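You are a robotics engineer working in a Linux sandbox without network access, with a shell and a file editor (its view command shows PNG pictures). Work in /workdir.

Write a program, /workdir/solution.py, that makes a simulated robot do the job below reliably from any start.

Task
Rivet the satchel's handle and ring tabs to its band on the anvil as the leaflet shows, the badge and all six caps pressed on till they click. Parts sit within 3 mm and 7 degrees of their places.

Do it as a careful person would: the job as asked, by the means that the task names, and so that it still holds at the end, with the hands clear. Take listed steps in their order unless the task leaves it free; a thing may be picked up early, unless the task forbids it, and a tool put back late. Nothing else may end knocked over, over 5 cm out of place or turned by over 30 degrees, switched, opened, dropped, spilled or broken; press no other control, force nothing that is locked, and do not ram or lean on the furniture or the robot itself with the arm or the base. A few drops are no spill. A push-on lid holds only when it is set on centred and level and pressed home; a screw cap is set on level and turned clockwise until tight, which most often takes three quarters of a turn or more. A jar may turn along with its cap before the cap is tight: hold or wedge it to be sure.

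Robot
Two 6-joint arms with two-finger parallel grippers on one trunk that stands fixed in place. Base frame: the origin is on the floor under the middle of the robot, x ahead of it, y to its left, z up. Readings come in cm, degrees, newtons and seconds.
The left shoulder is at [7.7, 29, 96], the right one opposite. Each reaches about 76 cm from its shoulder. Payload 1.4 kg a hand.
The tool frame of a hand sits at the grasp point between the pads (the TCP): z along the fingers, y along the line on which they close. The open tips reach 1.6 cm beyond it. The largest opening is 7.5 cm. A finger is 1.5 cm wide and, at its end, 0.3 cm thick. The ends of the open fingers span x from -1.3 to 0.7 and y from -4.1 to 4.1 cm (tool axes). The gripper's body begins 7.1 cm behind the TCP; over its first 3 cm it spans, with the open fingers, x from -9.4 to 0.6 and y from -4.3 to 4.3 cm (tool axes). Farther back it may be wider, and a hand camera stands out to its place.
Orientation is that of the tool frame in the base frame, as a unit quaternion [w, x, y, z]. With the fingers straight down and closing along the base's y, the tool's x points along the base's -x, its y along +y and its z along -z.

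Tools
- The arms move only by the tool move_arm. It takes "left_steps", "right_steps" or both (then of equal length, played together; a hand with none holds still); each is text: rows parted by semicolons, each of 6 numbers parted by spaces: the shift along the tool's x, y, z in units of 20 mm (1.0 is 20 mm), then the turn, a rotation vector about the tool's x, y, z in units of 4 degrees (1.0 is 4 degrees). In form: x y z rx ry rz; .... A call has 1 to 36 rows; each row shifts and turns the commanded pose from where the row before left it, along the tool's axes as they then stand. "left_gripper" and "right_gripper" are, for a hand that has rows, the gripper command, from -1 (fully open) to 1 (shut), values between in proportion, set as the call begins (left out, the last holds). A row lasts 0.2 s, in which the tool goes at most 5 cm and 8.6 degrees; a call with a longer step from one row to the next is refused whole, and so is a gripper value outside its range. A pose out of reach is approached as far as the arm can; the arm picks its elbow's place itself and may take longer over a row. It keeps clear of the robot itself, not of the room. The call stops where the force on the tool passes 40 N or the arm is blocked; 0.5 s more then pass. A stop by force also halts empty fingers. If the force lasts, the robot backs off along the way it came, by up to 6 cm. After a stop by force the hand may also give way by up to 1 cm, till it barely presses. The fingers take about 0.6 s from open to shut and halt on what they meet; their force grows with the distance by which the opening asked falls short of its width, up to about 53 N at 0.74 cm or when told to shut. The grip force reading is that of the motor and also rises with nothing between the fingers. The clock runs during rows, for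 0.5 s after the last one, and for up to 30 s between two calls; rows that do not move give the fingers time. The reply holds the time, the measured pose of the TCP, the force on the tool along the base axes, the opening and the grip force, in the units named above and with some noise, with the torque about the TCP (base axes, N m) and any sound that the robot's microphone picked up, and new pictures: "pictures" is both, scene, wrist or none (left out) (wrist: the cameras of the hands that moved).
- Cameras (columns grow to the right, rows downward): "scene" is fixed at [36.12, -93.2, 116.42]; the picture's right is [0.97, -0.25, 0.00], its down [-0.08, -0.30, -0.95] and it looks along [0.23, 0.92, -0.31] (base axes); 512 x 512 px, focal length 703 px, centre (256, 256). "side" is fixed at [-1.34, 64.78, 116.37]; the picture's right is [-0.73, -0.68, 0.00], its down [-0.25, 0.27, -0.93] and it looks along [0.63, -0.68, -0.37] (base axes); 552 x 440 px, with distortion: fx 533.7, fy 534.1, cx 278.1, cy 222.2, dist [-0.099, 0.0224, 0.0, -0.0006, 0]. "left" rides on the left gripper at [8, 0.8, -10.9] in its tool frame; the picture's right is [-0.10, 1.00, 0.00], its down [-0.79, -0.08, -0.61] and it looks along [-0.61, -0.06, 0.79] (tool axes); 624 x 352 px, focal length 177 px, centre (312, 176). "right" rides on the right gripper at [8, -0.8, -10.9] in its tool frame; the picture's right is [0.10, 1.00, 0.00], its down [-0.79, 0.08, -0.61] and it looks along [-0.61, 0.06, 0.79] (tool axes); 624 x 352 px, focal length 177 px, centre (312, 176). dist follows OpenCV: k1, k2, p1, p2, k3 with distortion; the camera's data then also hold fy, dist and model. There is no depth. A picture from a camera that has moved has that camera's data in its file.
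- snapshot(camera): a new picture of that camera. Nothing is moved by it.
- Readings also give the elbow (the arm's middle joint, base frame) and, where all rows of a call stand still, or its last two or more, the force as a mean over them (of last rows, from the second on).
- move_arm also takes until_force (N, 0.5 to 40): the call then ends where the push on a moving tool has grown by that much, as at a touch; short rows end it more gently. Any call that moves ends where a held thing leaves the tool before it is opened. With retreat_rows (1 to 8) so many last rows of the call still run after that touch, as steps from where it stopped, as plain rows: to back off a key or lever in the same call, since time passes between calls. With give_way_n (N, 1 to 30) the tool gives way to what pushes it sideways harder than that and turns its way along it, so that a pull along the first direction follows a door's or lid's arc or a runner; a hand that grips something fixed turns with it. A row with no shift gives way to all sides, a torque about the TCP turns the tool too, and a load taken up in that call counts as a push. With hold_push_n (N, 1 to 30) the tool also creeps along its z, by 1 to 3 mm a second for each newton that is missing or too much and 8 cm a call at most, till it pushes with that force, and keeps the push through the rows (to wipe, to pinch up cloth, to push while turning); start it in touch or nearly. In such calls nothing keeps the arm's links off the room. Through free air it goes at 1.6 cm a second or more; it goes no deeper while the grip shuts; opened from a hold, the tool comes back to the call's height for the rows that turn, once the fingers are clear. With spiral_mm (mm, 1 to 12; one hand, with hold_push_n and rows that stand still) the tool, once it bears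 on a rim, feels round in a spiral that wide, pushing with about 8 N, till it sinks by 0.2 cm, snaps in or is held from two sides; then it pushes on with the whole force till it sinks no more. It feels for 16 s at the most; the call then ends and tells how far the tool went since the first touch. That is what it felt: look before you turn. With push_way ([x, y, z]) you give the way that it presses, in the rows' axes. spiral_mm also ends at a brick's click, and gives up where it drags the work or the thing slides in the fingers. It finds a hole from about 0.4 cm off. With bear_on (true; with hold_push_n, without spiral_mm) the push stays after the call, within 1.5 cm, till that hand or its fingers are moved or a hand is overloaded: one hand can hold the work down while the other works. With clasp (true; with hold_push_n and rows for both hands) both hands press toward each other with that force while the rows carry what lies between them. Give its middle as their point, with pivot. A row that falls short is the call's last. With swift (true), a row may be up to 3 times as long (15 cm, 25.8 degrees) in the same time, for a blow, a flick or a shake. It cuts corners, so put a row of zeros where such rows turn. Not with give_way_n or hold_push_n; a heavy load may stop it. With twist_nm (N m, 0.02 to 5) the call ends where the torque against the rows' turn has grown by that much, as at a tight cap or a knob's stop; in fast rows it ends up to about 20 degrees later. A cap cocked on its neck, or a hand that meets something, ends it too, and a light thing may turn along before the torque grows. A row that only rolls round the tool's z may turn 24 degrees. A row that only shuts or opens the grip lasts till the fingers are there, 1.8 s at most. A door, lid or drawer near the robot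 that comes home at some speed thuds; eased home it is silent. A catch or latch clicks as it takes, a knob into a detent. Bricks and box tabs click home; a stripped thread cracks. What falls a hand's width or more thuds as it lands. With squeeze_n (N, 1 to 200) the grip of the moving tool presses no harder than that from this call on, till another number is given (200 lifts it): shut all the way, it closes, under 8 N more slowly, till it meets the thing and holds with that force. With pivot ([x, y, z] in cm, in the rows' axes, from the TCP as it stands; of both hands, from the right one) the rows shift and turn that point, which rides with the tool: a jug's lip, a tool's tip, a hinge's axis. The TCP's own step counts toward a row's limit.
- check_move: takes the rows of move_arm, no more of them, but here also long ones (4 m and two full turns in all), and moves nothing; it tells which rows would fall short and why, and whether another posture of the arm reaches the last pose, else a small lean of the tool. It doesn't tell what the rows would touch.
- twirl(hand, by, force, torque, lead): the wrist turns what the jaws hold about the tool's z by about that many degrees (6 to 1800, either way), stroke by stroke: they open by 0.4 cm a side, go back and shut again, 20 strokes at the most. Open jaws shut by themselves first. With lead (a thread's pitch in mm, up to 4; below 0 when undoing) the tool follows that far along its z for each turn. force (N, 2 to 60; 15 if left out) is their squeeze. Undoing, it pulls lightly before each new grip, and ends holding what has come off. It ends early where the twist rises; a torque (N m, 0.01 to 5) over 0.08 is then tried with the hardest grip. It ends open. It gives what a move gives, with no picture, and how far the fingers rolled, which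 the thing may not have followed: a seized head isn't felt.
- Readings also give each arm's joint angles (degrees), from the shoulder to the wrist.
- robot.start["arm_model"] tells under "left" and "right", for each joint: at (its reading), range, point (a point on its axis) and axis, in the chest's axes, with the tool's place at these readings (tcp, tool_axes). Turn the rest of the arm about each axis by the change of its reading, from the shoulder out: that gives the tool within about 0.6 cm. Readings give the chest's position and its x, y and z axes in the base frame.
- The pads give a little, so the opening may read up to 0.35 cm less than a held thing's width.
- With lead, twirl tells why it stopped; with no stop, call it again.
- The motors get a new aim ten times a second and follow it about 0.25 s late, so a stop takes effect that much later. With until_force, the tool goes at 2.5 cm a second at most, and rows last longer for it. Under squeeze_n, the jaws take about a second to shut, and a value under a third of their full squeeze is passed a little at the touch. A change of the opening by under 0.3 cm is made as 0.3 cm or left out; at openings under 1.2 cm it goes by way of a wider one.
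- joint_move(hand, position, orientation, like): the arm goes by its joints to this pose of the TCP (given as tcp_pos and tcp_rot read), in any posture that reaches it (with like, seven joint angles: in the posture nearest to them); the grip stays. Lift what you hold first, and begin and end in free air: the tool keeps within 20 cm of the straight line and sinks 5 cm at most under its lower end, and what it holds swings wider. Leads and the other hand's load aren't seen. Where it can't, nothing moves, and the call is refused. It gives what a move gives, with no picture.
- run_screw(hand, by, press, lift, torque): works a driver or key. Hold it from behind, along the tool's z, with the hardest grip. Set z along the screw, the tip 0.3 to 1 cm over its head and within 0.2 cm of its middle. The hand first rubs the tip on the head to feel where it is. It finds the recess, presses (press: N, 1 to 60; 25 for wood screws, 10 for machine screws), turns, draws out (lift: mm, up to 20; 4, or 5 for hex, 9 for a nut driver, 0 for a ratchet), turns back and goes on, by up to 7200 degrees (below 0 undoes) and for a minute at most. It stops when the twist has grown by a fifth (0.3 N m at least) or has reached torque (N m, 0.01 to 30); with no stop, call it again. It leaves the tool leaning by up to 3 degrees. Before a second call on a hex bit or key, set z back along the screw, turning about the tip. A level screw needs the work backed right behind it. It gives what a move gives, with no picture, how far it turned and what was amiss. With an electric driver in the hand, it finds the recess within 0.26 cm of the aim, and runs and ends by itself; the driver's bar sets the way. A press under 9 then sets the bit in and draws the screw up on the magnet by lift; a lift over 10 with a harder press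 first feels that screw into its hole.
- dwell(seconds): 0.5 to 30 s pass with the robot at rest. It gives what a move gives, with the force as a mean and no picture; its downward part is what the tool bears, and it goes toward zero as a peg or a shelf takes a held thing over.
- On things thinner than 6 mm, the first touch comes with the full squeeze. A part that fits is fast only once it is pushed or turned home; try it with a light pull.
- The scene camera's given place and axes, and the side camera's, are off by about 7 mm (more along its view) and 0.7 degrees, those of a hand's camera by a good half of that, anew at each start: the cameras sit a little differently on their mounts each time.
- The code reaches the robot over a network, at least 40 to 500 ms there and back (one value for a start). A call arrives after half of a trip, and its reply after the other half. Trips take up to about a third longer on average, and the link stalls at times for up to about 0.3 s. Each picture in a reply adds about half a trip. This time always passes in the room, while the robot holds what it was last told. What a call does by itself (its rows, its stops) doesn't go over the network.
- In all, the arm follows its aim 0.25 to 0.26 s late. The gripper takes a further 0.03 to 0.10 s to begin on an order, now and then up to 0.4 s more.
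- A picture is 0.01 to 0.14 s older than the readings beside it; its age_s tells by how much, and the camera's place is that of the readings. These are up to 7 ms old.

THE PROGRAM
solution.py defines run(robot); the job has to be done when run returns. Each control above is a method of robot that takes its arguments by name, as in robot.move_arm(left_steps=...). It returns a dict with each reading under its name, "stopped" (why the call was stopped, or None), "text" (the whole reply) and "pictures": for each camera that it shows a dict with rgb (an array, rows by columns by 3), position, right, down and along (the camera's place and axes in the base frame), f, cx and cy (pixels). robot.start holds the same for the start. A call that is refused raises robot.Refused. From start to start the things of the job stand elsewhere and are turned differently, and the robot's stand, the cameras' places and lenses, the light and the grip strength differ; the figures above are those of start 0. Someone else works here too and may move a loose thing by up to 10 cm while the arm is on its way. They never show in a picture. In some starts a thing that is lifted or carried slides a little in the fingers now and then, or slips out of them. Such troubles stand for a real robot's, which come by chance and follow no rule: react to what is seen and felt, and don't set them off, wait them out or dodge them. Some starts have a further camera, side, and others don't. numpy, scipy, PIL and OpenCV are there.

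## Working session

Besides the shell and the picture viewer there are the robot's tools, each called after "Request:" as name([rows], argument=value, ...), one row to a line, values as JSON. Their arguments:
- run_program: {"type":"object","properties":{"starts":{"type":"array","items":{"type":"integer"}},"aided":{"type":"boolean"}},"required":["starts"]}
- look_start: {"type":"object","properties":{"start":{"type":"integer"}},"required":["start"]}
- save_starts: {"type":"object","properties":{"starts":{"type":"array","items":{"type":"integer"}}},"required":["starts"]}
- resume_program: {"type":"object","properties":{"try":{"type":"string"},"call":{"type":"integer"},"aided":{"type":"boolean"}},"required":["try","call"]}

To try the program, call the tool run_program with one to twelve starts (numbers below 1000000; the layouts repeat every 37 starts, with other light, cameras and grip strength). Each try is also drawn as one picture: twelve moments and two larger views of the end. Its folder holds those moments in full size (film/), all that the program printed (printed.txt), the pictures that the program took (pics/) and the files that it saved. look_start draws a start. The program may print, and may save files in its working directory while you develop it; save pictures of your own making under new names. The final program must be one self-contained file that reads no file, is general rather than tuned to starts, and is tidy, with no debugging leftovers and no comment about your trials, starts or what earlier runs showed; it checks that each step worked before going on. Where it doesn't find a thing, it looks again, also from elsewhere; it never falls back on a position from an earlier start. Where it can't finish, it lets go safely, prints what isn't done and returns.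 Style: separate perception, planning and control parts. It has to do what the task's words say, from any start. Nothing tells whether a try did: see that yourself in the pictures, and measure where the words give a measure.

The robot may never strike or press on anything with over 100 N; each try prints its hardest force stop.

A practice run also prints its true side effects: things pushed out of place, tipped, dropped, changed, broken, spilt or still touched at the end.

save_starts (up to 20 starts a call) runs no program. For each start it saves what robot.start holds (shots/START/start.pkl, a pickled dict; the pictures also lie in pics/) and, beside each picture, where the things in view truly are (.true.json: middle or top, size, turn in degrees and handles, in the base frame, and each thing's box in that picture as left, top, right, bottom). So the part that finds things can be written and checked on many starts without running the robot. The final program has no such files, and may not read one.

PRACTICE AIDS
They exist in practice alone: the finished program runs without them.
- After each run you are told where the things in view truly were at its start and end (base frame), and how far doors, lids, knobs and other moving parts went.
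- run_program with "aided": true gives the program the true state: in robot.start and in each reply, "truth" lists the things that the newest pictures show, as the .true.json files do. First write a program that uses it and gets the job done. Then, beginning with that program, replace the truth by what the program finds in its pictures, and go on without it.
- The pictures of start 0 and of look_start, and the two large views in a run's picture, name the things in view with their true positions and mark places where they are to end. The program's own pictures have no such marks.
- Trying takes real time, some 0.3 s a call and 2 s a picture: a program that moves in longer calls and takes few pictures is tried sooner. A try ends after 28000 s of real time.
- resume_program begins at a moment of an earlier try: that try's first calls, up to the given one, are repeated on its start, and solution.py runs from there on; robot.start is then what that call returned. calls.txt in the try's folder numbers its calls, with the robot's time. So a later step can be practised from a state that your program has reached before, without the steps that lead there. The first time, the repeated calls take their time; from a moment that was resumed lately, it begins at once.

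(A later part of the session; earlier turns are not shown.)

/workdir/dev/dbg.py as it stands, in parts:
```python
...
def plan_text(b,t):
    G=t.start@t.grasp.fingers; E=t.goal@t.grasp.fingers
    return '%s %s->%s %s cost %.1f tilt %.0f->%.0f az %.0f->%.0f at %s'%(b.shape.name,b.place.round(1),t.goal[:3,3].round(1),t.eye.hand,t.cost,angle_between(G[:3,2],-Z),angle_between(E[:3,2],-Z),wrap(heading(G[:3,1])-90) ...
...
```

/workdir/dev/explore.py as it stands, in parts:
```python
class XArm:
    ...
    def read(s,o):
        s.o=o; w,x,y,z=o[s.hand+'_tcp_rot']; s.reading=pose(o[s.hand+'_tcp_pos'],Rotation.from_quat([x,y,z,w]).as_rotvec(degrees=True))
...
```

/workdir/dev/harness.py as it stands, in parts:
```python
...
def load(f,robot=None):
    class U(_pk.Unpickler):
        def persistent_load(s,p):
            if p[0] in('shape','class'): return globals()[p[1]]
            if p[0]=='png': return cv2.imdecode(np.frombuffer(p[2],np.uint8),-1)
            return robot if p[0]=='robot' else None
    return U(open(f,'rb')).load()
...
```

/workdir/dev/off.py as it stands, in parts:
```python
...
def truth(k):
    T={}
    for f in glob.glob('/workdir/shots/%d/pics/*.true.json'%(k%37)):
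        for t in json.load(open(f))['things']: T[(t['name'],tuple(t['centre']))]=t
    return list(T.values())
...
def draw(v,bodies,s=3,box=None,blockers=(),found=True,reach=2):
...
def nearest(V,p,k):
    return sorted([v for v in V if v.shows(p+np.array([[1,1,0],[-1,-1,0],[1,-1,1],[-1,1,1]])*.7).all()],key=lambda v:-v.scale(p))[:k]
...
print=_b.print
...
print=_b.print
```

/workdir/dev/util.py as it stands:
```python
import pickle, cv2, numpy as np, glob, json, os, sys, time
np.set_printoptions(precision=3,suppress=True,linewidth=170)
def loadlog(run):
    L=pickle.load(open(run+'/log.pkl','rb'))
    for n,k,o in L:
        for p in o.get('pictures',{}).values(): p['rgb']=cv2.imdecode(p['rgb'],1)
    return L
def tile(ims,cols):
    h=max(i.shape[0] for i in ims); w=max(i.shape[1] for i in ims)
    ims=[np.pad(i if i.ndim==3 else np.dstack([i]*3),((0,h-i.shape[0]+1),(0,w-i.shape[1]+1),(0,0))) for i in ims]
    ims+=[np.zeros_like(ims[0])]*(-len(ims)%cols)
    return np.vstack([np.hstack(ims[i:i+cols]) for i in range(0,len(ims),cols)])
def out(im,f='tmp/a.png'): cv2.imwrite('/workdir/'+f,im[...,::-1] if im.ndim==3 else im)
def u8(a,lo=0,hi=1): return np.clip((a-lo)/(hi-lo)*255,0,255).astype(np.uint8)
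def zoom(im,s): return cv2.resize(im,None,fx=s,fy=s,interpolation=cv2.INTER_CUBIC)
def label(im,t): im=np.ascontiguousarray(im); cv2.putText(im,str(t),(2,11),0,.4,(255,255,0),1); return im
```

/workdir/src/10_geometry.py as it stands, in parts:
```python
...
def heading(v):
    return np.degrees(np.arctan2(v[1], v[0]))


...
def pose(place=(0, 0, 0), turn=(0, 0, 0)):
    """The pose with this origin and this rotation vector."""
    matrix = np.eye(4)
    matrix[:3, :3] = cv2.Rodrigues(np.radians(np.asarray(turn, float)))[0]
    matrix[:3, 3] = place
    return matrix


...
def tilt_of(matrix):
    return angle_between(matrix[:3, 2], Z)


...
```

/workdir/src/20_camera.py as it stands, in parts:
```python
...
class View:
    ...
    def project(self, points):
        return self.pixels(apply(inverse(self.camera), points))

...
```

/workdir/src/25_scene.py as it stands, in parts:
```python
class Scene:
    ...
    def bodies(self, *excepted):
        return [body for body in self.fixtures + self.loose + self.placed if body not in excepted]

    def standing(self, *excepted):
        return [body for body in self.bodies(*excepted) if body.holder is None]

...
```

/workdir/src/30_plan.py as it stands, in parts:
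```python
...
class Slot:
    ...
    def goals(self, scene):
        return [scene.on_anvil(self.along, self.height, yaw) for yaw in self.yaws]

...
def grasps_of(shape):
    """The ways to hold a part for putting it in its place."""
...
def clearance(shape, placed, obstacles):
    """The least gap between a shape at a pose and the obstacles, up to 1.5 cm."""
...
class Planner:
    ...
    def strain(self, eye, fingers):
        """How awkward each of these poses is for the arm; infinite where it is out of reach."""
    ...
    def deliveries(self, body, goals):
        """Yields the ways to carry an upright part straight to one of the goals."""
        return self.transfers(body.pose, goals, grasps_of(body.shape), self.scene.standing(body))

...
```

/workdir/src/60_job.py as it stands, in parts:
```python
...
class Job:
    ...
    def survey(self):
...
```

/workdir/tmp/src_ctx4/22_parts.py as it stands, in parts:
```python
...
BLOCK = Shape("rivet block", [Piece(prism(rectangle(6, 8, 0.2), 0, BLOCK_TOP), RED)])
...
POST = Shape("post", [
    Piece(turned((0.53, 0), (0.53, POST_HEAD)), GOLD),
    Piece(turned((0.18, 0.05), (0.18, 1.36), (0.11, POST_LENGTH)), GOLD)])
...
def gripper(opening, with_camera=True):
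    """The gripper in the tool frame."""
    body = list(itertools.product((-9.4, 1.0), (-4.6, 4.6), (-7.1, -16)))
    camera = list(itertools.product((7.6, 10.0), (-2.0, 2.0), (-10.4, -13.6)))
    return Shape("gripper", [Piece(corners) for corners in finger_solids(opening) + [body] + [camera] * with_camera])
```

```bash
cd /workdir && cat src/40_arm.py src/50_hands.py
```

```text
# =============================================================================================
# Control
# =============================================================================================


class Arm:
    """Moves one arm. Targets are true poses of the fingers; the aim is what the motors are told."""

    COMPLIANCE = np.array([0.65, 0.65, 0.67, 4.9, 4.7, 4.7])  # degrees per N m
    BACKLASH = np.array([0.11, 0, 0, 0, 0, 0])  # of the joints that no weight holds to one side

    def __init__(self, robot, hand):
        self.robot, self.hand = robot, hand
        self.eye = Eye(hand, robot.start)
        self.kinematics = self.eye.kinematics
        self.drift = np.zeros(6)  # the slack of the joints in the latest picture
        self.joints = self.kinematics.joints(read_tool(robot.start, hand))
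        self.snaps = 0
        self.note(robot.start)
        self.aim = self.kinematics.tool(self.joints)

    def note(self, reply):
        self.reply = reply
        motors = self.kinematics.joints(read_tool(reply, self.hand))
        self.eye.lash = np.clip(self.joints - motors, -self.BACKLASH, self.BACKLASH)
        self.joints = motors + self.eye.lash
        self.opening = reply[self.hand + "_grip_width"]
        self.force = np.array(reply.get(self.hand + "_mean force", reply[self.hand + "_ft_force"]))
        self.snaps += any(line.startswith("heard") and ("snap" in line or "click" in line)
                          for line in reply.get("text", "").splitlines())

    @property
    def fingers(self):
        return self.eye.fingers(self.joints + self.drift)

    def command(self, target):
        """The aim at which an arm without friction would have its fingers at the target."""
        return self.kinematics.tool(self.eye.joints_for(target) - self.drift)

    def row(self, aim):
        """The row that takes the aim there, rounded as the robot rounds it."""
        step = inverse(self.aim) @ aim
        shift, turn = step[:3, 3].round(2), turn_of(step).round(2)
        if max(norm(shift), norm(turn)) < 0.025:
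            return "0 0 0 0 0 0"
        self.aim = self.aim @ pose(shift, turn)
        return " ".join("%g" % value for value in np.r_[shift / 2, turn / 4])

    def play(self, aims, rest=2, opening=None, look=False, **options):
        """Plays the aims, one a row, and rests for some rows; tells whether all were played."""
        aims = [*aims, *[aims[-1] if aims else self.aim] * rest]
        if opening is not None:
            options[self.hand + "_gripper"] = float(np.clip(1 - opening / 3.75, -1, 1))
        for first in range(0, len(aims), 36):
            if look and first + 36 >= len(aims):
                options["pictures"] = "wrist"
            options[self.hand + "_steps"] = ";".join(self.row(aim) for aim in aims[first:first + 36])
            self.note(self.robot.move_arm(**options))
            if self.reply["stopped"] or "out of reach" in self.reply["text"]:
                self.follow()
                return False
        return True

    def follow(self, gain=1.0):
        """Counts the aim as being where the arm is, so that later moves make up for its lag."""
        self.aim = nudged(self.aim, gain * twist_between(self.aim, self.kinematics.tool(self.joints)))

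    def line(self, start, end, pace=1.0):
        """Aims that lead from start to end in a straight line; pace is in cm a row."""
        twist = twist_between(start, end)
        count = int(max(norm(twist[:3]) / pace, norm(twist[3:]) / 7.5)) + 1
        return [nudged(start, twist * (k + 1) / count) for k in range(count)]

    def raised(self, aim, floor, corners):
        """The aim lifted until these corners of the tool frame are above the floor, and drawn in
        if that is out of reach."""
        lowest = apply(self.eye.fingers(self.kinematics.joints(aim)), corners)[:, 2].min()
        aim = shifted(aim, max(floor - lowest, 0) * Z)
        inward = unit((self.kinematics.base - aim[:3, 3]) * [1, 1, 0])
        for _ in range(40):
            if self.kinematics.joints(aim)[2] > 30:
                break
            aim = shifted(aim, 0.25 * inward)
        return aim

    def route(self, start, end, floor, corners):
        """Aims that lead up, across with all joints turning evenly, and down."""
        twist = twist_between(start, end)
        if norm(twist[:2]) < 1.5 and norm(twist[3:]) < 8:
            return self.line(start, end)
        first, last = self.kinematics.joints(start), self.kinematics.joints(end)
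        count = int(max(norm(twist[:3]) / 3, norm(twist[3:]) / 6, abs(last - first).max() / 6)) + 2
        across = [self.raised(self.kinematics.tool(joints), floor, corners) for joints in np.linspace(first, last, count)]
        aims = self.line(start, across[0], 2.0) + across[:1]
        for aim in across[1:] + across[-1:]:
            aims += self.line(aims[-1], aim, 4.5)
        return aims + self.line(aims[-1], end, 1.5)

    def travel(self, target, floor, corners, **options):
        if not self.play(self.route(self.aim, self.command(target), floor, corners), **options):
            print('TRAVEL', said(self))  #D
            raise Trouble("the %s arm was stopped on its way" % self.hand)

    def can_travel(self, targets, floor, corners):
        """Whether the robot would let the arm travel to these targets, one after the other."""
        start, rows = self.aim, []
        for target in targets:
            aims = self.route(self.aim, self.command(target), floor, corners)
            rows += [self.row(aims[k]) for k in np.unique(np.linspace(0, len(aims) - 1, 14).round().astype(int))]
        self.aim = start
        text = self.robot.check_move(**{self.hand + "_steps": ";".join(rows)})["text"]
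        if "short" in text: print('  refused', self.hand, text[:150])  #D
        return "short" not in text

    def reach(self, target, gain=0.0, pace=0.5, **options):
        """Goes straight to the target, making up for this share of the present lag."""
        self.follow(gain)
        return self.play(self.line(self.aim, self.command(target), pace), **options)

    def settle(self, target, points, across, height=0.08, tries=8):
        """Shifts about until points of the tool frame are near their places at the target."""
        for attempt in range(tries + 1):
            errors = apply(self.fingers, points) - apply(target, points)
            slack = 1 + 0.1 * attempt
            if norm(errors[:, :2]).max() < across * slack and abs(errors[:, 2]).max() < height * slack:
                return True
            if attempt < tries:
                self.reach(target, 0.5)
        return False

    def lift(self, height, **options):
        return self.play(self.line(self.aim, shifted(self.aim, height * Z), 0.5), **options)

    def grip(self, opening, squeeze=200, **options):
        """Shuts or opens the fingers and gives them time."""
        self.play([], rest=8 if opening == 0 else 4, opening=opening, squeeze_n=squeeze, **options)

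    def pushing(self, target, point, force):
        """The aim at which the fingers stay at the target while they push down on a point."""
        joints = self.eye.joints_for(target) - self.drift
        _, axes, pivots = self.kinematics.chain(joints)
        torques = np.cross(axes, point - self.eye.errors[16:] - pivots) @ (-0.01 * force * Z)
        return self.kinematics.tool(joints + self.COMPLIANCE * torques)

    def touch(self, target, point, force, clear=0.3, **options):
        """Hops onto the target and leans lightly on a point there."""
        above, down = self.command(shifted(target, clear * Z)), self.command(target)
        rise = shifted(self.aim, max(above[2, 3] + 0.2 - self.aim[2, 3], 0) * Z)
        self.play([rise, *self.line(rise, above, 0.4), *self.line(above, down, 0.2),
                   *self.line(down, self.pushing(target, point, force), 0.25)], **options)

    def press(self, target, point, force):
        """Leans on a point, pushes briefly with this force and eases off; tells whether it snapped."""
        snaps, aims = self.snaps, [self.aim]
        for each in (*np.arange(3, min(force, 20), 3), force, force, force / 2, force / 4, 2):
            aims += self.line(aims[-1], self.pushing(target, point, each), 3.5)
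        self.play(aims[1:])
        print('   press', force, self.fingers[:3, 3] - target[:3, 3], self.force, said(self))  #D
        return self.snaps > snaps

    def allow_for(self, error):
        """Makes later moves end less far by this twist, as far as it is level."""
        self.aim = nudged(self.aim, error * [1, 1, 0, 0, 0, 1])

    def view(self):
        if self.hand not in self.reply["pictures"]:
            self.play([], rest=1, look=True)
        return View(self.eye, self.reply)


class Astray(Trouble):
    """A part is not where, or not what, it was thought to be."""

    def __init__(self, body, place):
        super().__init__("a %s is not where it should be" % body.shape.name)
        self.body, self.place = body, place


class Hands:
    """Takes parts up and sets them down, with the pictures guiding the arms."""

    SQUEEZE = 30

    def __init__(self, robot):
        self.arms = {hand: Arm(robot, hand) for hand in ("right", "left")}
        self.arm = self.arms["left"]
        self.scene = self.planner = self.watch = None
        self.held = self.transfer = self.width = None

    def headroom(self):
        """The height above which the way is free, and the corners of the hand and its load."""
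        floor = TABLE + 10 if self.scene is None else max(self.scene.top(), TABLE + 4) + 2
        load = [apply(self.held.pose, self.held.shape.corners)] if self.held else []
        return floor, np.vstack([gripper(LOOKING).corners, *load])

    def go(self, target, **options):
        self.arm.travel(target, *self.headroom(), **options)

    def park(self):
        self.go(station(self.arm.eye, *PARKED))

    def use(self, eye):
        """Makes this eye's arm the working one, and takes the other out of its way."""
        if self.arm.eye is not eye:
            self.park()
        self.arm = self.arms[eye.hand]
        return self.arm

    def can_go(self, eye, *targets):
        return self.use(eye).can_travel(targets, *self.headroom())

    def first_possible(self, transfers):
        """The first of the transfers that the robot would let its arm make, or None."""
        refused = []
        for transfer in itertools.islice(transfers, 400):
            targets = np.array([transfer.start, transfer.goal]) @ transfer.grasp.fingers
            if all(eye is not transfer.eye or abs(targets - other)[:, :3, :3].max() > 0.2
                   or abs(targets - other).max() > 3 for eye, other in refused):
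                if self.can_go(transfer.eye, *targets):
                    return transfer
                refused.append((transfer.eye, targets))
        return None

    def tour(self):
        """Views of the whole table from well above it."""
        views = []
        for arm in self.arms.values():
            self.use(arm.eye)
            for stop in TOUR:
                self.go(station(arm.eye, *stop), rest=4, opening=7.5, look=True)
                views.append(arm.view())
        return views

    def see(self):
        view = self.watch.add(self.arm.view())
        self.arm.drift = view.slack.copy()
        VV.append(view)  #D
        return view

    def visit(self, target, unsure=(), **options):
        """Goes to the target and has a first look from there."""
        self.go(target, look=True, **options)
        self.watch = Watch(self.scene, unsure)
        return self.see()

    def look_round(self, place, count, unsure=()):
        """Up to so many near views of a place, from different sides."""
        views, self.watch = [], Watch(self.scene, unsure)
        for _ in range(count):
            options = heapq.merge(*(self.planner.view_poses(arm.eye, place, views, 3 * (arm is not self.arm))
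                                    for arm in self.arms.values()), key=lambda option: option[0])
            for _, eye, target in itertools.islice(options, 30):
                if self.can_go(eye, target):
                    self.go(target, opening=LOOKING, look=True)
                    views.append(self.see())
                    break
        return views

    def pick(self, body, transfer):
        arm, grasp = self.use(transfer.eye), transfer.grasp
        body.pose = transfer.start

        def above(height):
            return shifted(body.pose @ grasp.fingers, height * Z)

        views = [self.visit(above(3), [body], opening=grasp.opening)]
        body.expect((1, 1, 0.02, 0, 0, 0 if body.shape in ROUND and tilt_of(body.pose) % 140 < 40 else 4))
        match = refine(body, views, self.scene.bodies(), (6, 4, 3, 2, 1.5))
        if body.shape in ROUND: print('  gold %.2f' % gold_match(body, views), describe(reidentify(body, views, self.scene.standing(body))))  #D
        print(' seen q %.2f' % match, twist_between(transfer.start, body.pose), dmatch(body), TR(arm, body))  #D
        if match < 0.4:
            raise Astray(body, transfer.start[:3, 3])
        arm.reach(above(2), 1)
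        arm.reach(above(1.2), 0.6, look=True)
        views.append(self.see())
        match = refine(body, views, self.scene.bodies(), (2, 1.5))
        arm.reach(above(0.5), 0.5)
        arm.reach(above(0), 0.4)
        arm.settle(above(0), [FINGER_END * Z], 0.12)
        print(' at grasp q %.2f' % match, 'err', twist_between(above(0), arm.fingers), arm.force)  #D
        arm.grip(0, self.SQUEEZE, look=True)
        print(' shut w %.2f of %.2f' % (arm.opening, grasp.width), said(arm))  #D
        if not 0.75 * grasp.width - 0.1 < arm.opening < grasp.width + 0.3:
            arm.grip(grasp.opening)
            raise Astray(body, body.place)
        view = self.see()
        held = inverse(view.fingers) @ body.pose
        body.pose, body.holder = shifted(held, -apply(held, grasp.point_in_part)[1] * Y), arm.eye
        self.held, self.transfer, self.width = body, transfer, arm.opening
        self.check_hold(view)
        arm.lift(2.5)
        self.check_grip()

    def check_grip(self):
        """Makes sure that the part is still between the fingers."""
        if self.arm.opening < 0.5 * self.width:
            body, self.held = self.held, None
            print('LOST', body.shape.name, self.arm.opening, self.arm.fingers[:3, 3], said(self.arm), TR(self.arm, body))  #D
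            raise Astray(body, self.arm.fingers[:3, 3])

    def check_hold(self, view):
        """Finds how the part sits between the fingers, also if it has slid there."""
        self.check_grip()
        body, blockers = self.held, self.scene.bodies()
        spread = (0.1, 0.03, 0.06, 1, 2, 0) if body.shape in ROUND else (0.1, 0.03, 0.08, 0.5, 0.7, 0.5)
        before = body.pose
        body.expect(spread)
        match = refine(body, [view], blockers, (3, 2, 1.5))
        print('  in hand q %.2f' % match, twist_between(before, body.pose), 'w', self.arm.opening, terr(self.arm, body, view))  #D

    def carrying(self, goal):
        """The pose of the fingers that brings the held part to the goal."""
        body, transfer = self.held, self.transfer
        fingers = goal @ inverse(body.pose)
        if body.shape in ROUND:
            spin = turn_of(transfer.goal @ transfer.grasp.fingers @ inverse(fingers)) @ goal[:3, 2]
            fingers = goal @ pose(turn=spin * Z) @ inverse(body.pose)
        return fingers

    def carry(self, aside=0 * Z):
        """Brings the held part to well above its goal."""
        self.check_hold(self.visit(self.carrying(shifted(self.transfer.goal, 3 * Z + aside))))

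    def come_down(self, goal, height):
        """Brings the held part down to this height over goal() in short steps, learning the arm's lag."""
        for step, extra in enumerate((1.0, 0.6, 0.3, 0.0)):
            self.arm.reach(self.carrying(shifted(goal(), (height + extra) * Z)), max(1 / (step + 1), 0.4), look=step == 2)
            if step == 2:
                self.check_hold(self.see())

    def dab(self, goal, gain, points=(0 * Z,), sink=0.0, **options):
        """Sets the held part down lightly at the goal, or as much lower as it may sink; returns how
        far its points then are from the goal, and learns this share of the miss."""
        target = self.carrying(goal)
        self.arm.touch(shifted(target, -sink * Z), goal[:3, 3], max(2.2 - 4.5 * sink, 0), 0.3 + sink, **options)
        self.check_grip()
        errors = apply(self.arm.fingers @ self.held.pose, points) - apply(target @ self.held.pose, points)
        self.arm.allow_for(gain * twist_between(target, self.arm.fingers))
        print('   dab', errors.ravel(), self.arm.force, *said(self.arm))  #D
        return errors

    def trust_level(self, level):
        """Slides the held part along the camera's line of sight until its origin is on this level."""
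        fingers, body = self.arm.fingers, self.held
        place = apply(fingers, body.place)
        ray = place - (fingers @ inverse(self.arm.eye.grip))[:3, 3]
        shift = ray * np.clip(level - place[2], -0.3, 0.3) / min(ray[2], -0.35 * norm(ray))
        print('   ray shift', shift)  #D
        body.pose = shifted(body.pose, (*shift[:2], level - place[2]) @ fingers[:3, :3])

    def feel_for(self, entry, entered, sink, beside, points):
        """Dabs round entry() until the held part has entered. If it sinks only a little when it
        does, a dab beside the entry tells first how high the part stands when it has missed."""
        for first in range(0, 32, 8):
            self.come_down(lambda: shifted(entry(), beside), 0.4)
            if norm(beside):
                self.dab(shifted(entry(), beside), 0.6, look=True)
                self.check_hold(self.see())
                self.trust_level(entry()[2, 3])
                print('   levelled', terr(self.arm, self.held, VV[-1]))  #D
            for attempt in range(first, first + 8):
                turn = 2.4 * attempt
                offset = 0.03 * np.sqrt(attempt) * np.array([np.cos(turn), np.sin(turn), 0])
                gain = max(0.25, 0.6 / (1 + 0.5 * (attempt - first)))
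                if entered(self.dab(shifted(entry(), offset), gain, points, sink) + offset):
                    print('  DABS', self.held.shape.name, self.arm.hand, attempt + 1)  #D
                    return
        raise Trouble("the %s does not go into its place" % self.held.shape.name)

    def let_go(self):
        arm, body = self.arm, self.held
        body.pose, body.holder, self.held = arm.fingers @ body.pose, None, None
        arm.reach(shifted(arm.fingers, 0.1 * Z), opening=self.width + 0.9, rest=3)
        arm.lift(3)

    def set_down(self, goal):
        """Lets the held part go at a goal that needs no fitting."""
        self.come_down(lambda: goal, 0.1)
        self.arm.settle(self.carrying(shifted(goal, 0.05 * Z)), [FINGER_END * Z], 0.4, 0.06, 4)
        self.let_go()

    def press_home(self, body):
        """Presses on a part with the fingertips, harder each time; tells whether it has snapped."""
        push = self.first_possible(self.planner.transfers(body.pose, [body.pose], pushes_on(body.shape),
                                                          self.scene.standing(body)))
        if push is None:
            raise Trouble("no hand gets at the %s" % body.shape.name)
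        arm = self.arm
        print('PUSH', plan_text(body, push), 'r %.0f' % norm((body.place - arm.kinematics.base)[:2]), 'gap', GAP[0])  #D

        def above(height):
            return shifted(push.goal @ push.grasp.fingers, body.place - push.goal[:3, 3] + height * Z)

        self.visit(above(2.5), opening=GAP[0], squeeze_n=200 if GAP[0] else 30)
        for step, height in enumerate((1.6, 1.1, 0.7)):
            arm.reach(above(height), 1 / (step + 1), look=step == 1)
            if step == 1:
                self.see()
        top = body.place + body.shape.corners[:, 2].max() * Z
        snapped, target = False, None
        for force in FORCES:
            for _ in range(6 * (target is None)):
                arm.touch(above(0), top, 2.2)
                error = twist_between(above(0), arm.fingers)
                print('   on top', error[:3], arm.force, arm.opening)  #D
                target = shifted(above(0), error[:3])
                if norm(error[:2]) < 0.15:
                    break
                arm.allow_for(0.5 * error)
            snapped = arm.press(target, top, force)
            moved = twist_between(target, arm.fingers)
            if snapped or moved[2] < -0.6 or norm(moved[:2]) > 0.6:
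                break
            if arm.reply["stopped"] or norm(moved[:2]) > 0.2:
                target = None
        print('  SNAP', body.shape.name, snapped, force)  #D
        arm.lift(2.5)
        return snapped
```

```bash
cd /workdir && cat dev/harness.py dev/dbg.py dev/off.py mk.sh dev/lint.py; head -40 runs/035_start4/dev.txt | cut -c1-600
```

```text
# ---- dev harness ----
import pickle as _pk, os as _os, time as _time, traceback as _tb, glob as _glob
np.set_printoptions(precision=2,suppress=True,linewidth=200)
class Recorder:
    def __init__(s, robot, n0=0):
        s.r = robot; s.start = robot.start; s.Refused = robot.Refused; s.log = [('start', {}, s.slim(robot.start))]; s.n=n0
    def slim(s, o):
        o = dict(o); o['pictures'] = {k: dict(v, rgb=cv2.imencode('.png', v['rgb'])[1]) for k, v in o.get('pictures', {}).items()}
        return o
    def __getattr__(s, name):
        if name.startswith('__'): raise AttributeError(name)
        f = getattr(s.r, name)
        def call(**k):
            s.n+=1
            try: o = f(**k)
            except s.Refused as e:
                s.log.append((name, k, {'refused': str(e)})); raise
            s.log.append((name, k, s.slim(o))); return o
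        return call
    def save(s): _pk.dump(s.log, open('log.pkl', 'wb'))
def _shapes(): return {k:v for k,v in globals().items() if isinstance(v,Shape) and k.isupper()}
class _P(_pk.Pickler):
    def persistent_id(s,o):
        if isinstance(o,Shape):
            for k,v in _shapes().items():
                if v is o: return ('shape',k)
        if isinstance(o,type) and globals().get(o.__name__) is o and o.__module__==Eye.__module__: return ('class',o.__name__)
        if isinstance(o,Recorder): return ('robot',)
        if isinstance(o,np.ndarray) and o.shape[:2]==(352,624):
            if o.dtype!=np.uint8: return ('none',)
            return ('png',id(o),cv2.imencode('.png',o)[1].tobytes())
        if isinstance(o,np.ndarray) and o.size>300000: return ('none',)
def dump(obj,f): _P(open(f,'wb')).dump(obj)
def load(f,robot=None):
    class U(_pk.Unpickler):
        def persistent_load(s,p):
            if p[0] in('shape','class'): return globals()[p[1]]
            if p[0]=='png': return cv2.imdecode(np.frombuffer(p[2],np.uint8),-1)
            return robot if p[0]=='robot' else None
    return U(open(f,'rb')).load()
View.__getstate__=lambda s:dict(s.__dict__,channels={})
def resume(robot,f):
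    robot=Recorder(robot); S=load('/workdir/runs/'+f,robot); robot.n=S['n']; return robot,S
def reaching(arm,place,tilt,roll=0): return pointing(place,heading(np.asarray(place)-arm.kinematics.base),tilt)@pose(turn=roll*Z)
def tips(F,x=0.0,h=0.0): return F@pose((-x,0,-(FINGER_END-h)))
def said(a): return [l for l in a.reply['text'].split('\n') if not l.startswith(('left','right','chest','time','stops so')) or 'reach' in l]
import builtins as _b
def dprint(*a,**k):
    with open('dev.txt','a') as f: _b.print(*a,file=f,**k)
print=dprint; VV=[]
T0=_time.time(); GAP=[0]; FORCES=(18,22,26,30,34,38,43,48,54,60)
_TN={'post':'rivet post','cap':'rivet cap','strip':'stiffening strip','band':'leather band','handle':'leather handle','ring tab':'ring tab','badge':'oval badge'}
def _truth(a,b,near):
    L=[t for t in a.reply.get('truth',[]) if t['name']==_TN[b.shape.name]]
    return min(L,key=lambda t:norm(np.array(t['centre'])-near)) if L else None
def TR(a,b):
    P=b.pose if b.holder is None else a.fingers@b.pose; t=_truth(a,b,P[:3,3])
    return t and 'T %s y%d t%d'%(t['centre'],t['yaw'],t['tilt'])
def terr(a,b,v):
    P=outer_frame(v,b); m=apply(P,b.shape.middle); t=_truth(a,b,m)
    return t and 'T-est %s t%d/%d'%(np.array(t['centre'])-m,t['tilt'],tilt_of(P))
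def describe(p): return '%s %s t%d %.2f'%(p[1].shape.name,p[1].place.round(1),tilt_of(p[1].pose),p[0])
def dmatch(b):
    r=[]
    for ax in (0,1):
        w=[(s.linearise()[2][:,:3]@b.pose[:3,ax])**2 for s in b.sightings]; r.append(sum((x*s.hits()).sum() for x,s in zip(w,b.sightings))/max(sum(x.sum() for x in w),1e-9))
    return 'qx %.2f qy %.2f'%tuple(r)
def plan_text(b,t):
    G=t.start@t.grasp.fingers; E=t.goal@t.grasp.fingers
    return '%s %s->%s %s cost %.1f tilt %.0f->%.0f az %.0f->%.0f at %s'%(b.shape.name,b.place.round(1),t.goal[:3,3].round(1),t.eye.hand,t.cost,angle_between(G[:3,2],-Z),angle_between(E[:3,2],-Z),wrap(heading(G[:3,1])-90),wrap(heading(E[:3,1])-90),t.grasp.point_in_part.round(1))
def stock(job):
    print('ANVIL',job.scene.anvil.place,round(heading(job.scene.anvil.pose[:3,0]),1),'call',job.hands.arm.robot.n)
    print('STOCK',*['%s(%.1f,%.1f,%.1f%s)'%(b.shape.name,*b.place,' t%d'%tilt_of(b.pose) if tilt_of(b.pose)>5 else '') for b in job.scene.loose])
import sys; sys.path.insert(0,'/workdir/dev')
from util import *
for f in sorted(glob.glob('/workdir/src/*.py')): exec(compile(open(f).read(),f,'exec'))
def getviews(run):
    L=loadlog(run); st=L[0][2]; eyes={h:Eye(h,st) for h in('left','right')}
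    V=[View(eyes[h],o) for n,k,o in L[1:] for h in o.get('pictures',{}) if h in eyes]
    return L,eyes,V
def truth(k):
    T={}
    for f in glob.glob('/workdir/shots/%d/pics/*.true.json'%(k%37)):
        for t in json.load(open(f))['things']: T[(t['name'],tuple(t['centre']))]=t
    return list(T.values())
def rect(v,T,ea,eb,res,ch=None):
    A,B=np.meshgrid(np.arange(ea[0],ea[1],res)+res/2,np.arange(eb[1],eb[0],-res)-res/2)
    uv=v.project(apply(T,np.dstack([A,B,0*A])))
    return sample(v.raw if ch is None else v.channel(ch),uv,cv2.INTER_CUBIC),sample(v.clear,uv,cv2.INTER_NEAREST)
S9=[0,1,2,3,4,5,8,14,17,22,28,35]
def draw(v,bodies,s=3,box=None,blockers=(),found=True,reach=2):
    im=zoom(v.raw,s).copy(); U=[]
    for b in bodies:
        for look,P,uv,n in outline_samples(v,b,blockers):
            U.append(uv)
            for p in uv: cv2.circle(im,tuple(((p+.5)*s-.5).round().astype(int)),0 if s<6 else 1,(255,0,0),-1)
    if box is not None:
        if np.isscalar(box):
            c=np.vstack(U).mean(0) if U else v.project(outer_frame(v,bodies[0])[:3,3]); c=np.clip(c,box,[624-box,352-box]); box=(c[0]-box,c[1]-box,c[0]+box,c[1]+box)
        x0,y0,x1,y1=[int(a)*s for a in box]; im=im[y0:y1,x0:x1]
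    return im
def calib(V):
    eyes=list({v.eye:0 for v in V})
    marks,S=calibrate_on_spots(V); A=Body(ANVIL,Plan(V,.25,(22,-36),(72,42)).search(*PATTERNS[ANVIL])[0][1],(1,1,.0,0,0,2))
    for r in (4,3): adjust([trace(v,A,r) for v in V],[A],tolerance=r/2)
    for r in (3,2,1.5,1.5):
        T=[trace(v,A,r,noise=1) for v in V]; adjust(S+T,[A]+marks,V,eyes,tolerance=r/3)
    return A,marks,S,T
def facing(v,o,ext,res,ch=None):
    d=unit(o-v.camera[:3,3]); a=unit(np.cross(d,Z)); b=np.cross(a,d)
    return rect(v,frame(o,a,b,-d),(-ext,ext),(-ext,ext),res,ch)[0]
def nearest(V,p,k):
    return sorted([v for v in V if v.shows(p+np.array([[1,1,0],[-1,-1,0],[1,-1,1],[-1,1,1]])*.7).all()],key=lambda v:-v.scale(p))[:k]
def loadC(k):
    C=pickle.load(open('/workdir/tmp/C.pkl','rb'))[k]; L,eyes,V=getviews('/workdir/runs/010_start%d'%k)
    for h in eyes: eyes[h].errors=C['errors'][h]; eyes[h].grip=C['grip'][h]
    for v,s in zip(V,C['slack']): v.slack=s; v.update()
    return eyes,V,Body(ANVIL,C['anvil'],(1,1,0,0,0,2))
def tr(k,name): return [t for t in truth(k) if name in t['name']]
def blend(V,F,ea,eb,res,power=6,top=None):
    A,B=np.meshgrid(np.arange(ea[0],ea[1],res)+res/2,np.arange(eb[1],eb[0],-res)-res/2); P=apply(F,np.dstack([A,B,0*A])); tot=wt=0
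    for v in V:
        uv=v.project(P); d=v.camera[:3,3]-P; w=sample(cv2.erode(v.clear,np.ones((5,5))),uv,cv2.INTER_NEAREST)*(v.scale(P)/10*np.clip(unit(d)@F[:3,2],0,1))**power*(((P-v.camera[:3,3])@v.camera[:3,2])>2)
        tot=tot+w[...,None]*sample(v.channel('rgb'),uv,cv2.INTER_CUBIC); wt=wt+w
    return tot/np.maximum(wt,1e-12)[...,None]
def ticks(im,ea,eb,res):
    im=np.ascontiguousarray(im)
    for a in range(int(np.ceil(ea[0])),int(ea[1])+1):
        x=int((a-ea[0])/res); cv2.line(im,(x,0),(x,6 if a%5 else 14),(255,255,0))
    for b in range(int(np.ceil(eb[0])),int(eb[1])+1):
        y=int((eb[1]-b)/res); cv2.line(im,(0,y),(6 if b else 14,y),(255,255,0))
    return im
SHAPES={s.name:s for s in (ANVIL,STRIP,BAND,RACK,HANDLE,TAB,BADGE,STAND,POST,CAP,BLOCK)}
def loadB(k):
    eyes,V,A=loadC(k); C=pickle.load(open('/workdir/tmp/C.pkl','rb'))[k]
    return eyes,V,[Body(SHAPES[n],p,s) for n,p,s in C['bodies']]
def infront(v,b,sc=5): return b.shape.radius>5 or (v.shows(b.place) and v.scale(b.place)>sc and (b.place-v.camera[:3,3])@v.camera[:3,2]>3)
exec(open('/workdir/dev/harness.py').read())
print=_b.print
exec(open('/workdir/dev/dbg.py').read())
print=_b.print
#!/bin/sh
cd /workdir; cat src/*.py dev/harness.py dev/dbg.py "$@" > solution.py; python3 -m py_compile solution.py
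python3 dev/lint.py solution.py
import sys,symtable,builtins
src=open(sys.argv[1]).read(); top=symtable.symtable(src,'s','exec')
defined={s.get_name() for s in top.get_symbols() if s.is_assigned() or s.is_imported() or s.is_namespace()}|set(dir(builtins))
used=set()
def walk(t):
    for s in t.get_symbols():
        if s.is_referenced() and (s.is_global() or t is top):
            used.add(s.get_name())
            if s.get_name() not in defined: print('UNDEFINED',s.get_name(),t.get_name())
    for c in t.get_children(): walk(c)
walk(top)
if len(sys.argv)>2: print('unused',sorted(defined-used-set(dir(builtins))))
  cand anvil 0 [(array([47., -6.]), 1.63), (array([47., -4.]), 1.34), (array([ 47., -10.]), 1.32)]
  cand rivet block 0 [(array([ 42., -31.]), 1.55), (array([ 39., -31.]), 0.92), (array([ 44., -31.]), 0.87)]
  cand band 2.0 [(array([46., 18.]), 1.63), (array([44., 18.]), 1.27), (array([48., 18.]), 1.27)]
  cand strip 2.0 [(array([47., 25.]), 1.62), (array([43., 26.]), 1.0), (array([52., 24.]), 1.08)]
  cand handle 0 [(array([ 60., -13.]), 1.6), (array([ 70., -21.]), 0.64), (array([ 58., -10.]), 0.54)]
  cand badge 1.4 [(array([ 40., -11.]), 1.83), (array([54., 60.]), 1.02), (array([52., 57.]), 0.9)]
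  cand ring tab 0 [(array([35.,  9.]), 1.81), (array([ 30., -32.]), 1.67), (array([ 38., -11.]), 0.88)]
  cand ring tab 0 [(array([ 30., -32.]), 1.67), (array([ 38., -11.]), 0.88), (array([52., 59.]), 0.87)]
gone []
rivets [('post', array([ 43.5, -26.9,  75.2]), 0, 0.75), ('post', array([ 53.5, -29.4,  73.9]), 0, 0.9), ('post', array([31.7, -9.5, 74. ]), 0, 0.9), ('cap', array([ 33.6, -14.4,  74. ]), 0, 0.92), ('post', array([ 50.3, -26.8,  74. ]), 0, 0.86), ('post', array([ 58. , -28.9,  74. ]), 0, 0.9), ('cap', array([36.6, -2.9, 74. ]), 0, 0.95), ('cap', array([ 37.3, -17.3,  74. ]), 0, 0.93), ('cap', array([ 52.7, -23.2,  73.9]), 0, 0.94), ('post', array([ 28.2, -23.2,  74. ]), 0, 0.86), ('cap', array([ 39.9, -21.7,  74. ]), 0, 0.92), ('cap', array([ 54.1, -13.9,  73.9]), 0, 0.95)]
ANVIL [47.28 -6.14 74.  ] 90.1 call 57
STOCK band(46.2,18.0,76.0) strip(47.6,24.6,76.0) handle(59.8,-12.9,74.0) badge(39.7,-10.9,75.4) ring tab(35.3,8.6,74.0) ring tab(30.2,-32.3,74.0) cap(36.7,-2.9,74.0) cap(54.1,-13.9,73.9) cap(52.7,-23.2,73.9) cap(37.3,-17.3,74.0) cap(33.7,-14.4,74.0) cap(40.0,-21.7,74.0) post(58.1,-28.8,74.0) post(53.5,-29.4,73.9) post(31.8,-9.4,74.0) post(28.3,-23.1,74.0) post(50.4,-26.8,74.0) post(43.5,-26.8,75.2)
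PLAN post at 12.1 cm from  post [31.8 -9.4 74. ]->[47.3  6.  76.4] left cost 0.2 tilt 0->0 az 45->75 at [0.2 0.2 0.6]
  gold 0.90 post [31.7 -9.3 74. ] t0 0.90
 seen q 1.00 [-0.07  0.1  -0.    0.   -0.   -0.  ] qx 1.00 qy 1.00 T [32.1, -9.2, 74.8] y42 t0
 at grasp q 0.97 err [ 0.1  -0.07 -0.01 -0.11 -0.1   0.13] [-0.04 -0.22  0.16]
 shut w 0.33 of 0.36 []
  in hand q 0.82 [ 0.1  -0.01  0.02 -0.09 -1.04  0.  ] w 0.33 T-est [0.28 0.03 0.08] t0/1
  in hand q 0.91 [ 0.   -0.01  0.01 -0.07 -0.97  0.  ] w 0.33 T-est [ 0.21 -0.1   0.23] t2/0
  in hand q 1.00 [-0.02 -0.    0.   -0.16 -0.8   0.  ] w 0.33 T-est [ 0.14 -0.06  0.22] t2/0
   dab [-0.18 -0.11 -0.23] [-0.52  0.53  2.93]
  in hand q 1.00 [ 0.    0.01  0.01 -0.13 -0.7   0.  ] w 0.33 T-est [ 0.12 -0.06  0.23] t3/0
   ray shift [-0.04 -0.11  0.24]
   levelled T-est [ 0.16  0.06 -0.01] t3/0
   dab [-0.06 -0.28 -0.01] [0.24 0.18 3.22]
   dab [-0.09 -0.19 -0.01] [-0.44  0.67  2.42]
   dab [-0.01 -0.1  -0.03] [ 0.93 -0.23  2.99]
   dab [-0.04 -0.08 -0.02] [ 0.95 -0.27  2.67]
   dab [ 0.13 -0.02 -0.02] [ 0.69 -0.07  2.99]
   dab [-0.02  0.06 -0.18] [-0.78  0.58  1.61]
  DABS post left 6
PLAN post at 9.6 cm from t post [ 58.  -28.8  74. ]->[47.3  3.5 76.4] right cost 0.6 tilt 25->25 az 0->30 at [0.3 0.  0.9]
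  gold 0.89 post [ 58.1 -28.9  73.9] t0 0.89
 seen q 0.91 [ 0.09 -0.01 -0.    0.    0.   -0.  ] qx 0.79 qy 0.99 T [58.3, -28.6, 74.8] y136 t0
 at grasp q 0.92 err [ 0.01 -0.01 -0.01 -0.16  0.1  -0.26] [0.06 0.11 0.47]
 shut w 0.33 of 0.36 []
  in hand q 1.00 [-0.03 -0.   -0.    0.02  0.09  0.  ] w 0.33 T-est [0.2  0.2  0.05] t0/0
  in hand q 1.00 [-0.01  0.    0.   -0.01  0.09  0.  ] w 0.33 T-est [0.35 0.15 0.  ] t0/0
  in hand q 1.00 [-0.    0.    0.   -0.01  0.05 -0.  ] w 0.33 T-est [0.29 0.12 0.03] t0/0
   dab [ 0.02 -0.06 -0.04] [0.12 0.15 3.06]
```

```bash
cd /workdir && grep -E "PLAN|RESULT|refused|STEP" runs/035_start4/dev.txt | cut -c1-220; cat > tmp/t6.py <<'E'
exec(open('/workdir/dev/off.py').read())
S=load('/workdir/runs/035_start4/end.pkl'); job=S['job']; sc=job.scene
for b in sc.loose+sc.placed: print(b.shape.name,b.place,tilt_of(b.pose))
b=[b for b in sc.loose if b.shape is POST][0]
slot=[s for s in job.slots if s.part is None][0]; print(slot)
t=list(itertools.islice(job.planner.deliveries(b,slot.goals(sc)),5)); print([plan_text(b,x) for x in t])
E
python3 tmp/t6.py
```

```text
PLAN post at 12.1 cm from  post [31.8 -9.4 74. ]->[47.3  6.  76.4] left cost 0.2 tilt 0->0 az 45->75 at [0.2 0.2 0.6]
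PLAN post at 9.6 cm from t post [ 58.  -28.8  74. ]->[47.3  3.5 76.4] right cost 0.6 tilt 25->25 az 0->30 at [0.3 0.  0.9]
PLAN post at 7.5 cm from t post [ 53.5 -29.5  73.9]->[47.3  1.4 76.4] right cost 0.5 tilt 20->20 az 30->30 at [0.3 0.2 0.9]
 RESULT post at 12.1 cm from  q 0.81 [ 0.05  0.05 -0.01  0.87 -0.54  0.  ] T [47.5, 6.0, 77.2] y62 t0 call 129
 RESULT post at 9.6 cm from t q 0.81 [ 0.    0.    0.01  1.08 -1.92  0.  ] T [47.5, 3.5, 77.2] y166 t0 call 129
 RESULT post at 7.5 cm from t q 0.83 [ 0.04  0.01  0.03  1.16 -1.47 -0.  ] T [47.5, 1.4, 77.2] y164 t0 call 129
STEP DONE the post at 12.1 cm from the anvil's middle call 129 real 291
PLAN post at -12.1 cm from post [ 43.6 -26.9  75.2]->[ 47.3 -18.2  76.4] right cost 0.1 tilt 5->5 az -75->0 at [ 0.1 -0.3  0.7]
PLAN post at -9.6 cm from  post [ 28.3 -23.1  74. ]->[ 47.3 -15.7  76.4] right cost 0.3 tilt 5->5 az 15->90 at [0.2 0.  0.7]
band [46.13 18.   75.99] 2.1360183032339445e-06
strip [47.52 24.69 75.95] 3.854919229503898e-06
handle [ 59.78 -13.02  73.97] 3.653012464451812e-06
badge [ 39.71 -10.94  75.4 ] 5.967881167657169e-08
ring tab [35.3   8.65 74.  ] 4.172232271686741e-07
ring tab [ 30.18 -32.28  74.01] 2.1200117183406787e-07
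cap [36.65 -2.84 73.95] 5.9733904964415736e-09
cap [ 54.16 -13.98  73.94] 1.4841399810422618e-08
cap [ 52.78 -23.23  73.93] 9.11280383805567e-09
cap [ 37.31 -17.38  74.01] 7.253070878867499e-09
cap [ 33.71 -14.46  73.97] 3.796234001669234e-09
cap [ 40.02 -21.7   73.99] 7.949002551595453e-09
post [ 50.35 -26.83  73.95] 4.6576765775736975e-08
post [47.22  5.82 76.4 ] 2.5625283897532738e-08
post [47.21  3.44 76.4 ] 1.9432345775623804e-08
post [47.32  1.5  76.4 ] 2.2138292987474725e-08
post [ 47.34 -18.34  76.39] 0.15004757006115063
post [ 47.34 -15.59  76.38] 0.13010485828308052
the post at -7.5 cm from the anvil's middle
[]
```

```bash
cd /workdir && cat >> tmp/t6.py <<'E'
eye=job.planner.eyes[0]; g=grasps_of(POST); holds=np.array([x.fingers for x in g])
c=job.planner.strain(eye,b.pose@holds); print(np.isfinite(c).sum(),len(c))
for o in sc.standing(b):
    print(o.shape.name,o.place,max(clearance(gripper(1.8),b.pose@x.fingers,[o]) for x in g[::7]))
goal=slot.goals(sc)[0]
for o in sc.standing(b):
    print('goal',o.shape.name,o.place,max(clearance(gripper(0.7),goal@x.fingers,[o]) for x in g[::7]))
E
python3 tmp/t6.py | tail -46
```

```text
post [ 47.34 -15.59  76.38] 0.13010485828308052
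the post at -7.5 cm from the anvil's middle
[]
182 312
anvil [47.28 -6.14 74.  ] 1.5
rivet block [ 42.05 -30.66  73.84] 0.05375746260804992
rack [46.85 21.1  74.01] 1.5
badge stand [ 39.67 -10.9   73.99] 1.5
band [46.13 18.   75.99] 1.5
strip [47.52 24.69 75.95] 1.5
handle [ 59.78 -13.02  73.97] 1.5
badge [ 39.71 -10.94  75.4 ] 1.5
ring tab [35.3   8.65 74.  ] 1.5
ring tab [ 30.18 -32.28  74.01] 1.5
cap [36.65 -2.84 73.95] 1.5
cap [ 54.16 -13.98  73.94] 1.5
cap [ 52.78 -23.23  73.93] 1.5
cap [ 37.31 -17.38  74.01] 1.5
cap [ 33.71 -14.46  73.97] 1.5
cap [ 40.02 -21.7   73.99] 1.5
post [47.22  5.82 76.4 ] 1.5
post [47.21  3.44 76.4 ] 1.5
post [47.32  1.5  76.4 ] 1.5
post [ 47.34 -18.34  76.39] 1.5
post [ 47.34 -15.59  76.38] 1.5
goal anvil [47.28 -6.14 74.  ] 0.5200000000000102
goal rivet block [ 42.05 -30.66  73.84] 1.5
goal rack [46.85 21.1  74.01] 1.5
goal badge stand [ 39.67 -10.9   73.99] 1.5
goal band [46.13 18.   75.99] 1.5
goal strip [47.52 24.69 75.95] 1.5
goal handle [ 59.78 -13.02  73.97] 1.5
goal badge [ 39.71 -10.94  75.4 ] 1.5
goal ring tab [35.3   8.65 74.  ] 1.5
goal ring tab [ 30.18 -32.28  74.01] 1.5
goal cap [36.65 -2.84 73.95] 1.5
goal cap [ 54.16 -13.98  73.94] 1.5
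goal cap [ 52.78 -23.23  73.93] 1.5
goal cap [ 37.31 -17.38  74.01] 1.5
goal cap [ 33.71 -14.46  73.97] 1.5
goal cap [ 40.02 -21.7   73.99] 1.5
goal post [47.22  5.82 76.4 ] 1.5
goal post [47.21  3.44 76.4 ] 1.5
goal post [47.32  1.5  76.4 ] 1.5
goal post [ 47.34 -18.34  76.39] 1.5
goal post [ 47.34 -15.59  76.38] 1.1224711005546673
```

```bash
cd /workdir && cat > tmp/t7.py <<'E'
exec(open('/workdir/dev/off.py').read())
S=load('/workdir/runs/035_start4/survey.pkl'); sc=S['sc']; V=S['V']
S2=load('/workdir/runs/035_start4/end.pkl'); sc2=S2['job'].scene
for s in (sc,sc2):
  for b in s.fixtures: print(b.shape.name,b.place,heading(b.pose[:3,0]))
print([ (t['name'],t['centre'],t.get('yaw'),t.get('size')) for t in truth(4) if 'block' in t['name']])
p=np.array([50.35,-26.83,74.5]); vs=nearest(V,p,4)
out(tile([draw(v,[b for b in sc.bodies() if b.shape in (BLOCK,POST)],s=4,box=(lambda c:(c[0]-55,c[1]-45,c[0]+55,c[1]+45))(np.clip(v.project(p),56,[560,300]))) for v in vs],2))
E
python3 tmp/t7.py; cat dev/util.py
```

```text
anvil [47.28 -6.14 74.  ] 90.0944953598503
rivet block [ 41.94 -30.93  73.97] 90.01060694193954
rack [46.64 20.91 73.99] -11.612297454617796
badge stand [ 39.6  -10.78  74.  ] 97.857008305836
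anvil [47.28 -6.14 74.  ] 90.0944953598503
rivet block [ 42.05 -30.66  73.84] 90.16525968618777
rack [46.85 21.1  74.01] -12.05286700236497
badge stand [ 39.67 -10.9   73.99] 97.63981235961307
[]
import pickle, cv2, numpy as np, glob, json, os, sys, time
np.set_printoptions(precision=3,suppress=True,linewidth=170)
def loadlog(run):
    L=pickle.load(open(run+'/log.pkl','rb'))
    for n,k,o in L:
        for p in o.get('pictures',{}).values(): p['rgb']=cv2.imdecode(p['rgb'],1)
    return L
def tile(ims,cols):
    h=max(i.shape[0] for i in ims); w=max(i.shape[1] for i in ims)
    ims=[np.pad(i if i.ndim==3 else np.dstack([i]*3),((0,h-i.shape[0]+1),(0,w-i.shape[1]+1),(0,0))) for i in ims]
    ims+=[np.zeros_like(ims[0])]*(-len(ims)%cols)
    return np.vstack([np.hstack(ims[i:i+cols]) for i in range(0,len(ims),cols)])
def out(im,f='tmp/a.png'): cv2.imwrite('/workdir/'+f,im[...,::-1] if im.ndim==3 else im)
def u8(a,lo=0,hi=1): return np.clip((a-lo)/(hi-lo)*255,0,255).astype(np.uint8)
def zoom(im,s): return cv2.resize(im,None,fx=s,fy=s,interpolation=cv2.INTER_CUBIC)
def label(im,t): im=np.ascontiguousarray(im); cv2.putText(im,str(t),(2,11),0,.4,(255,255,0),1); return im
```

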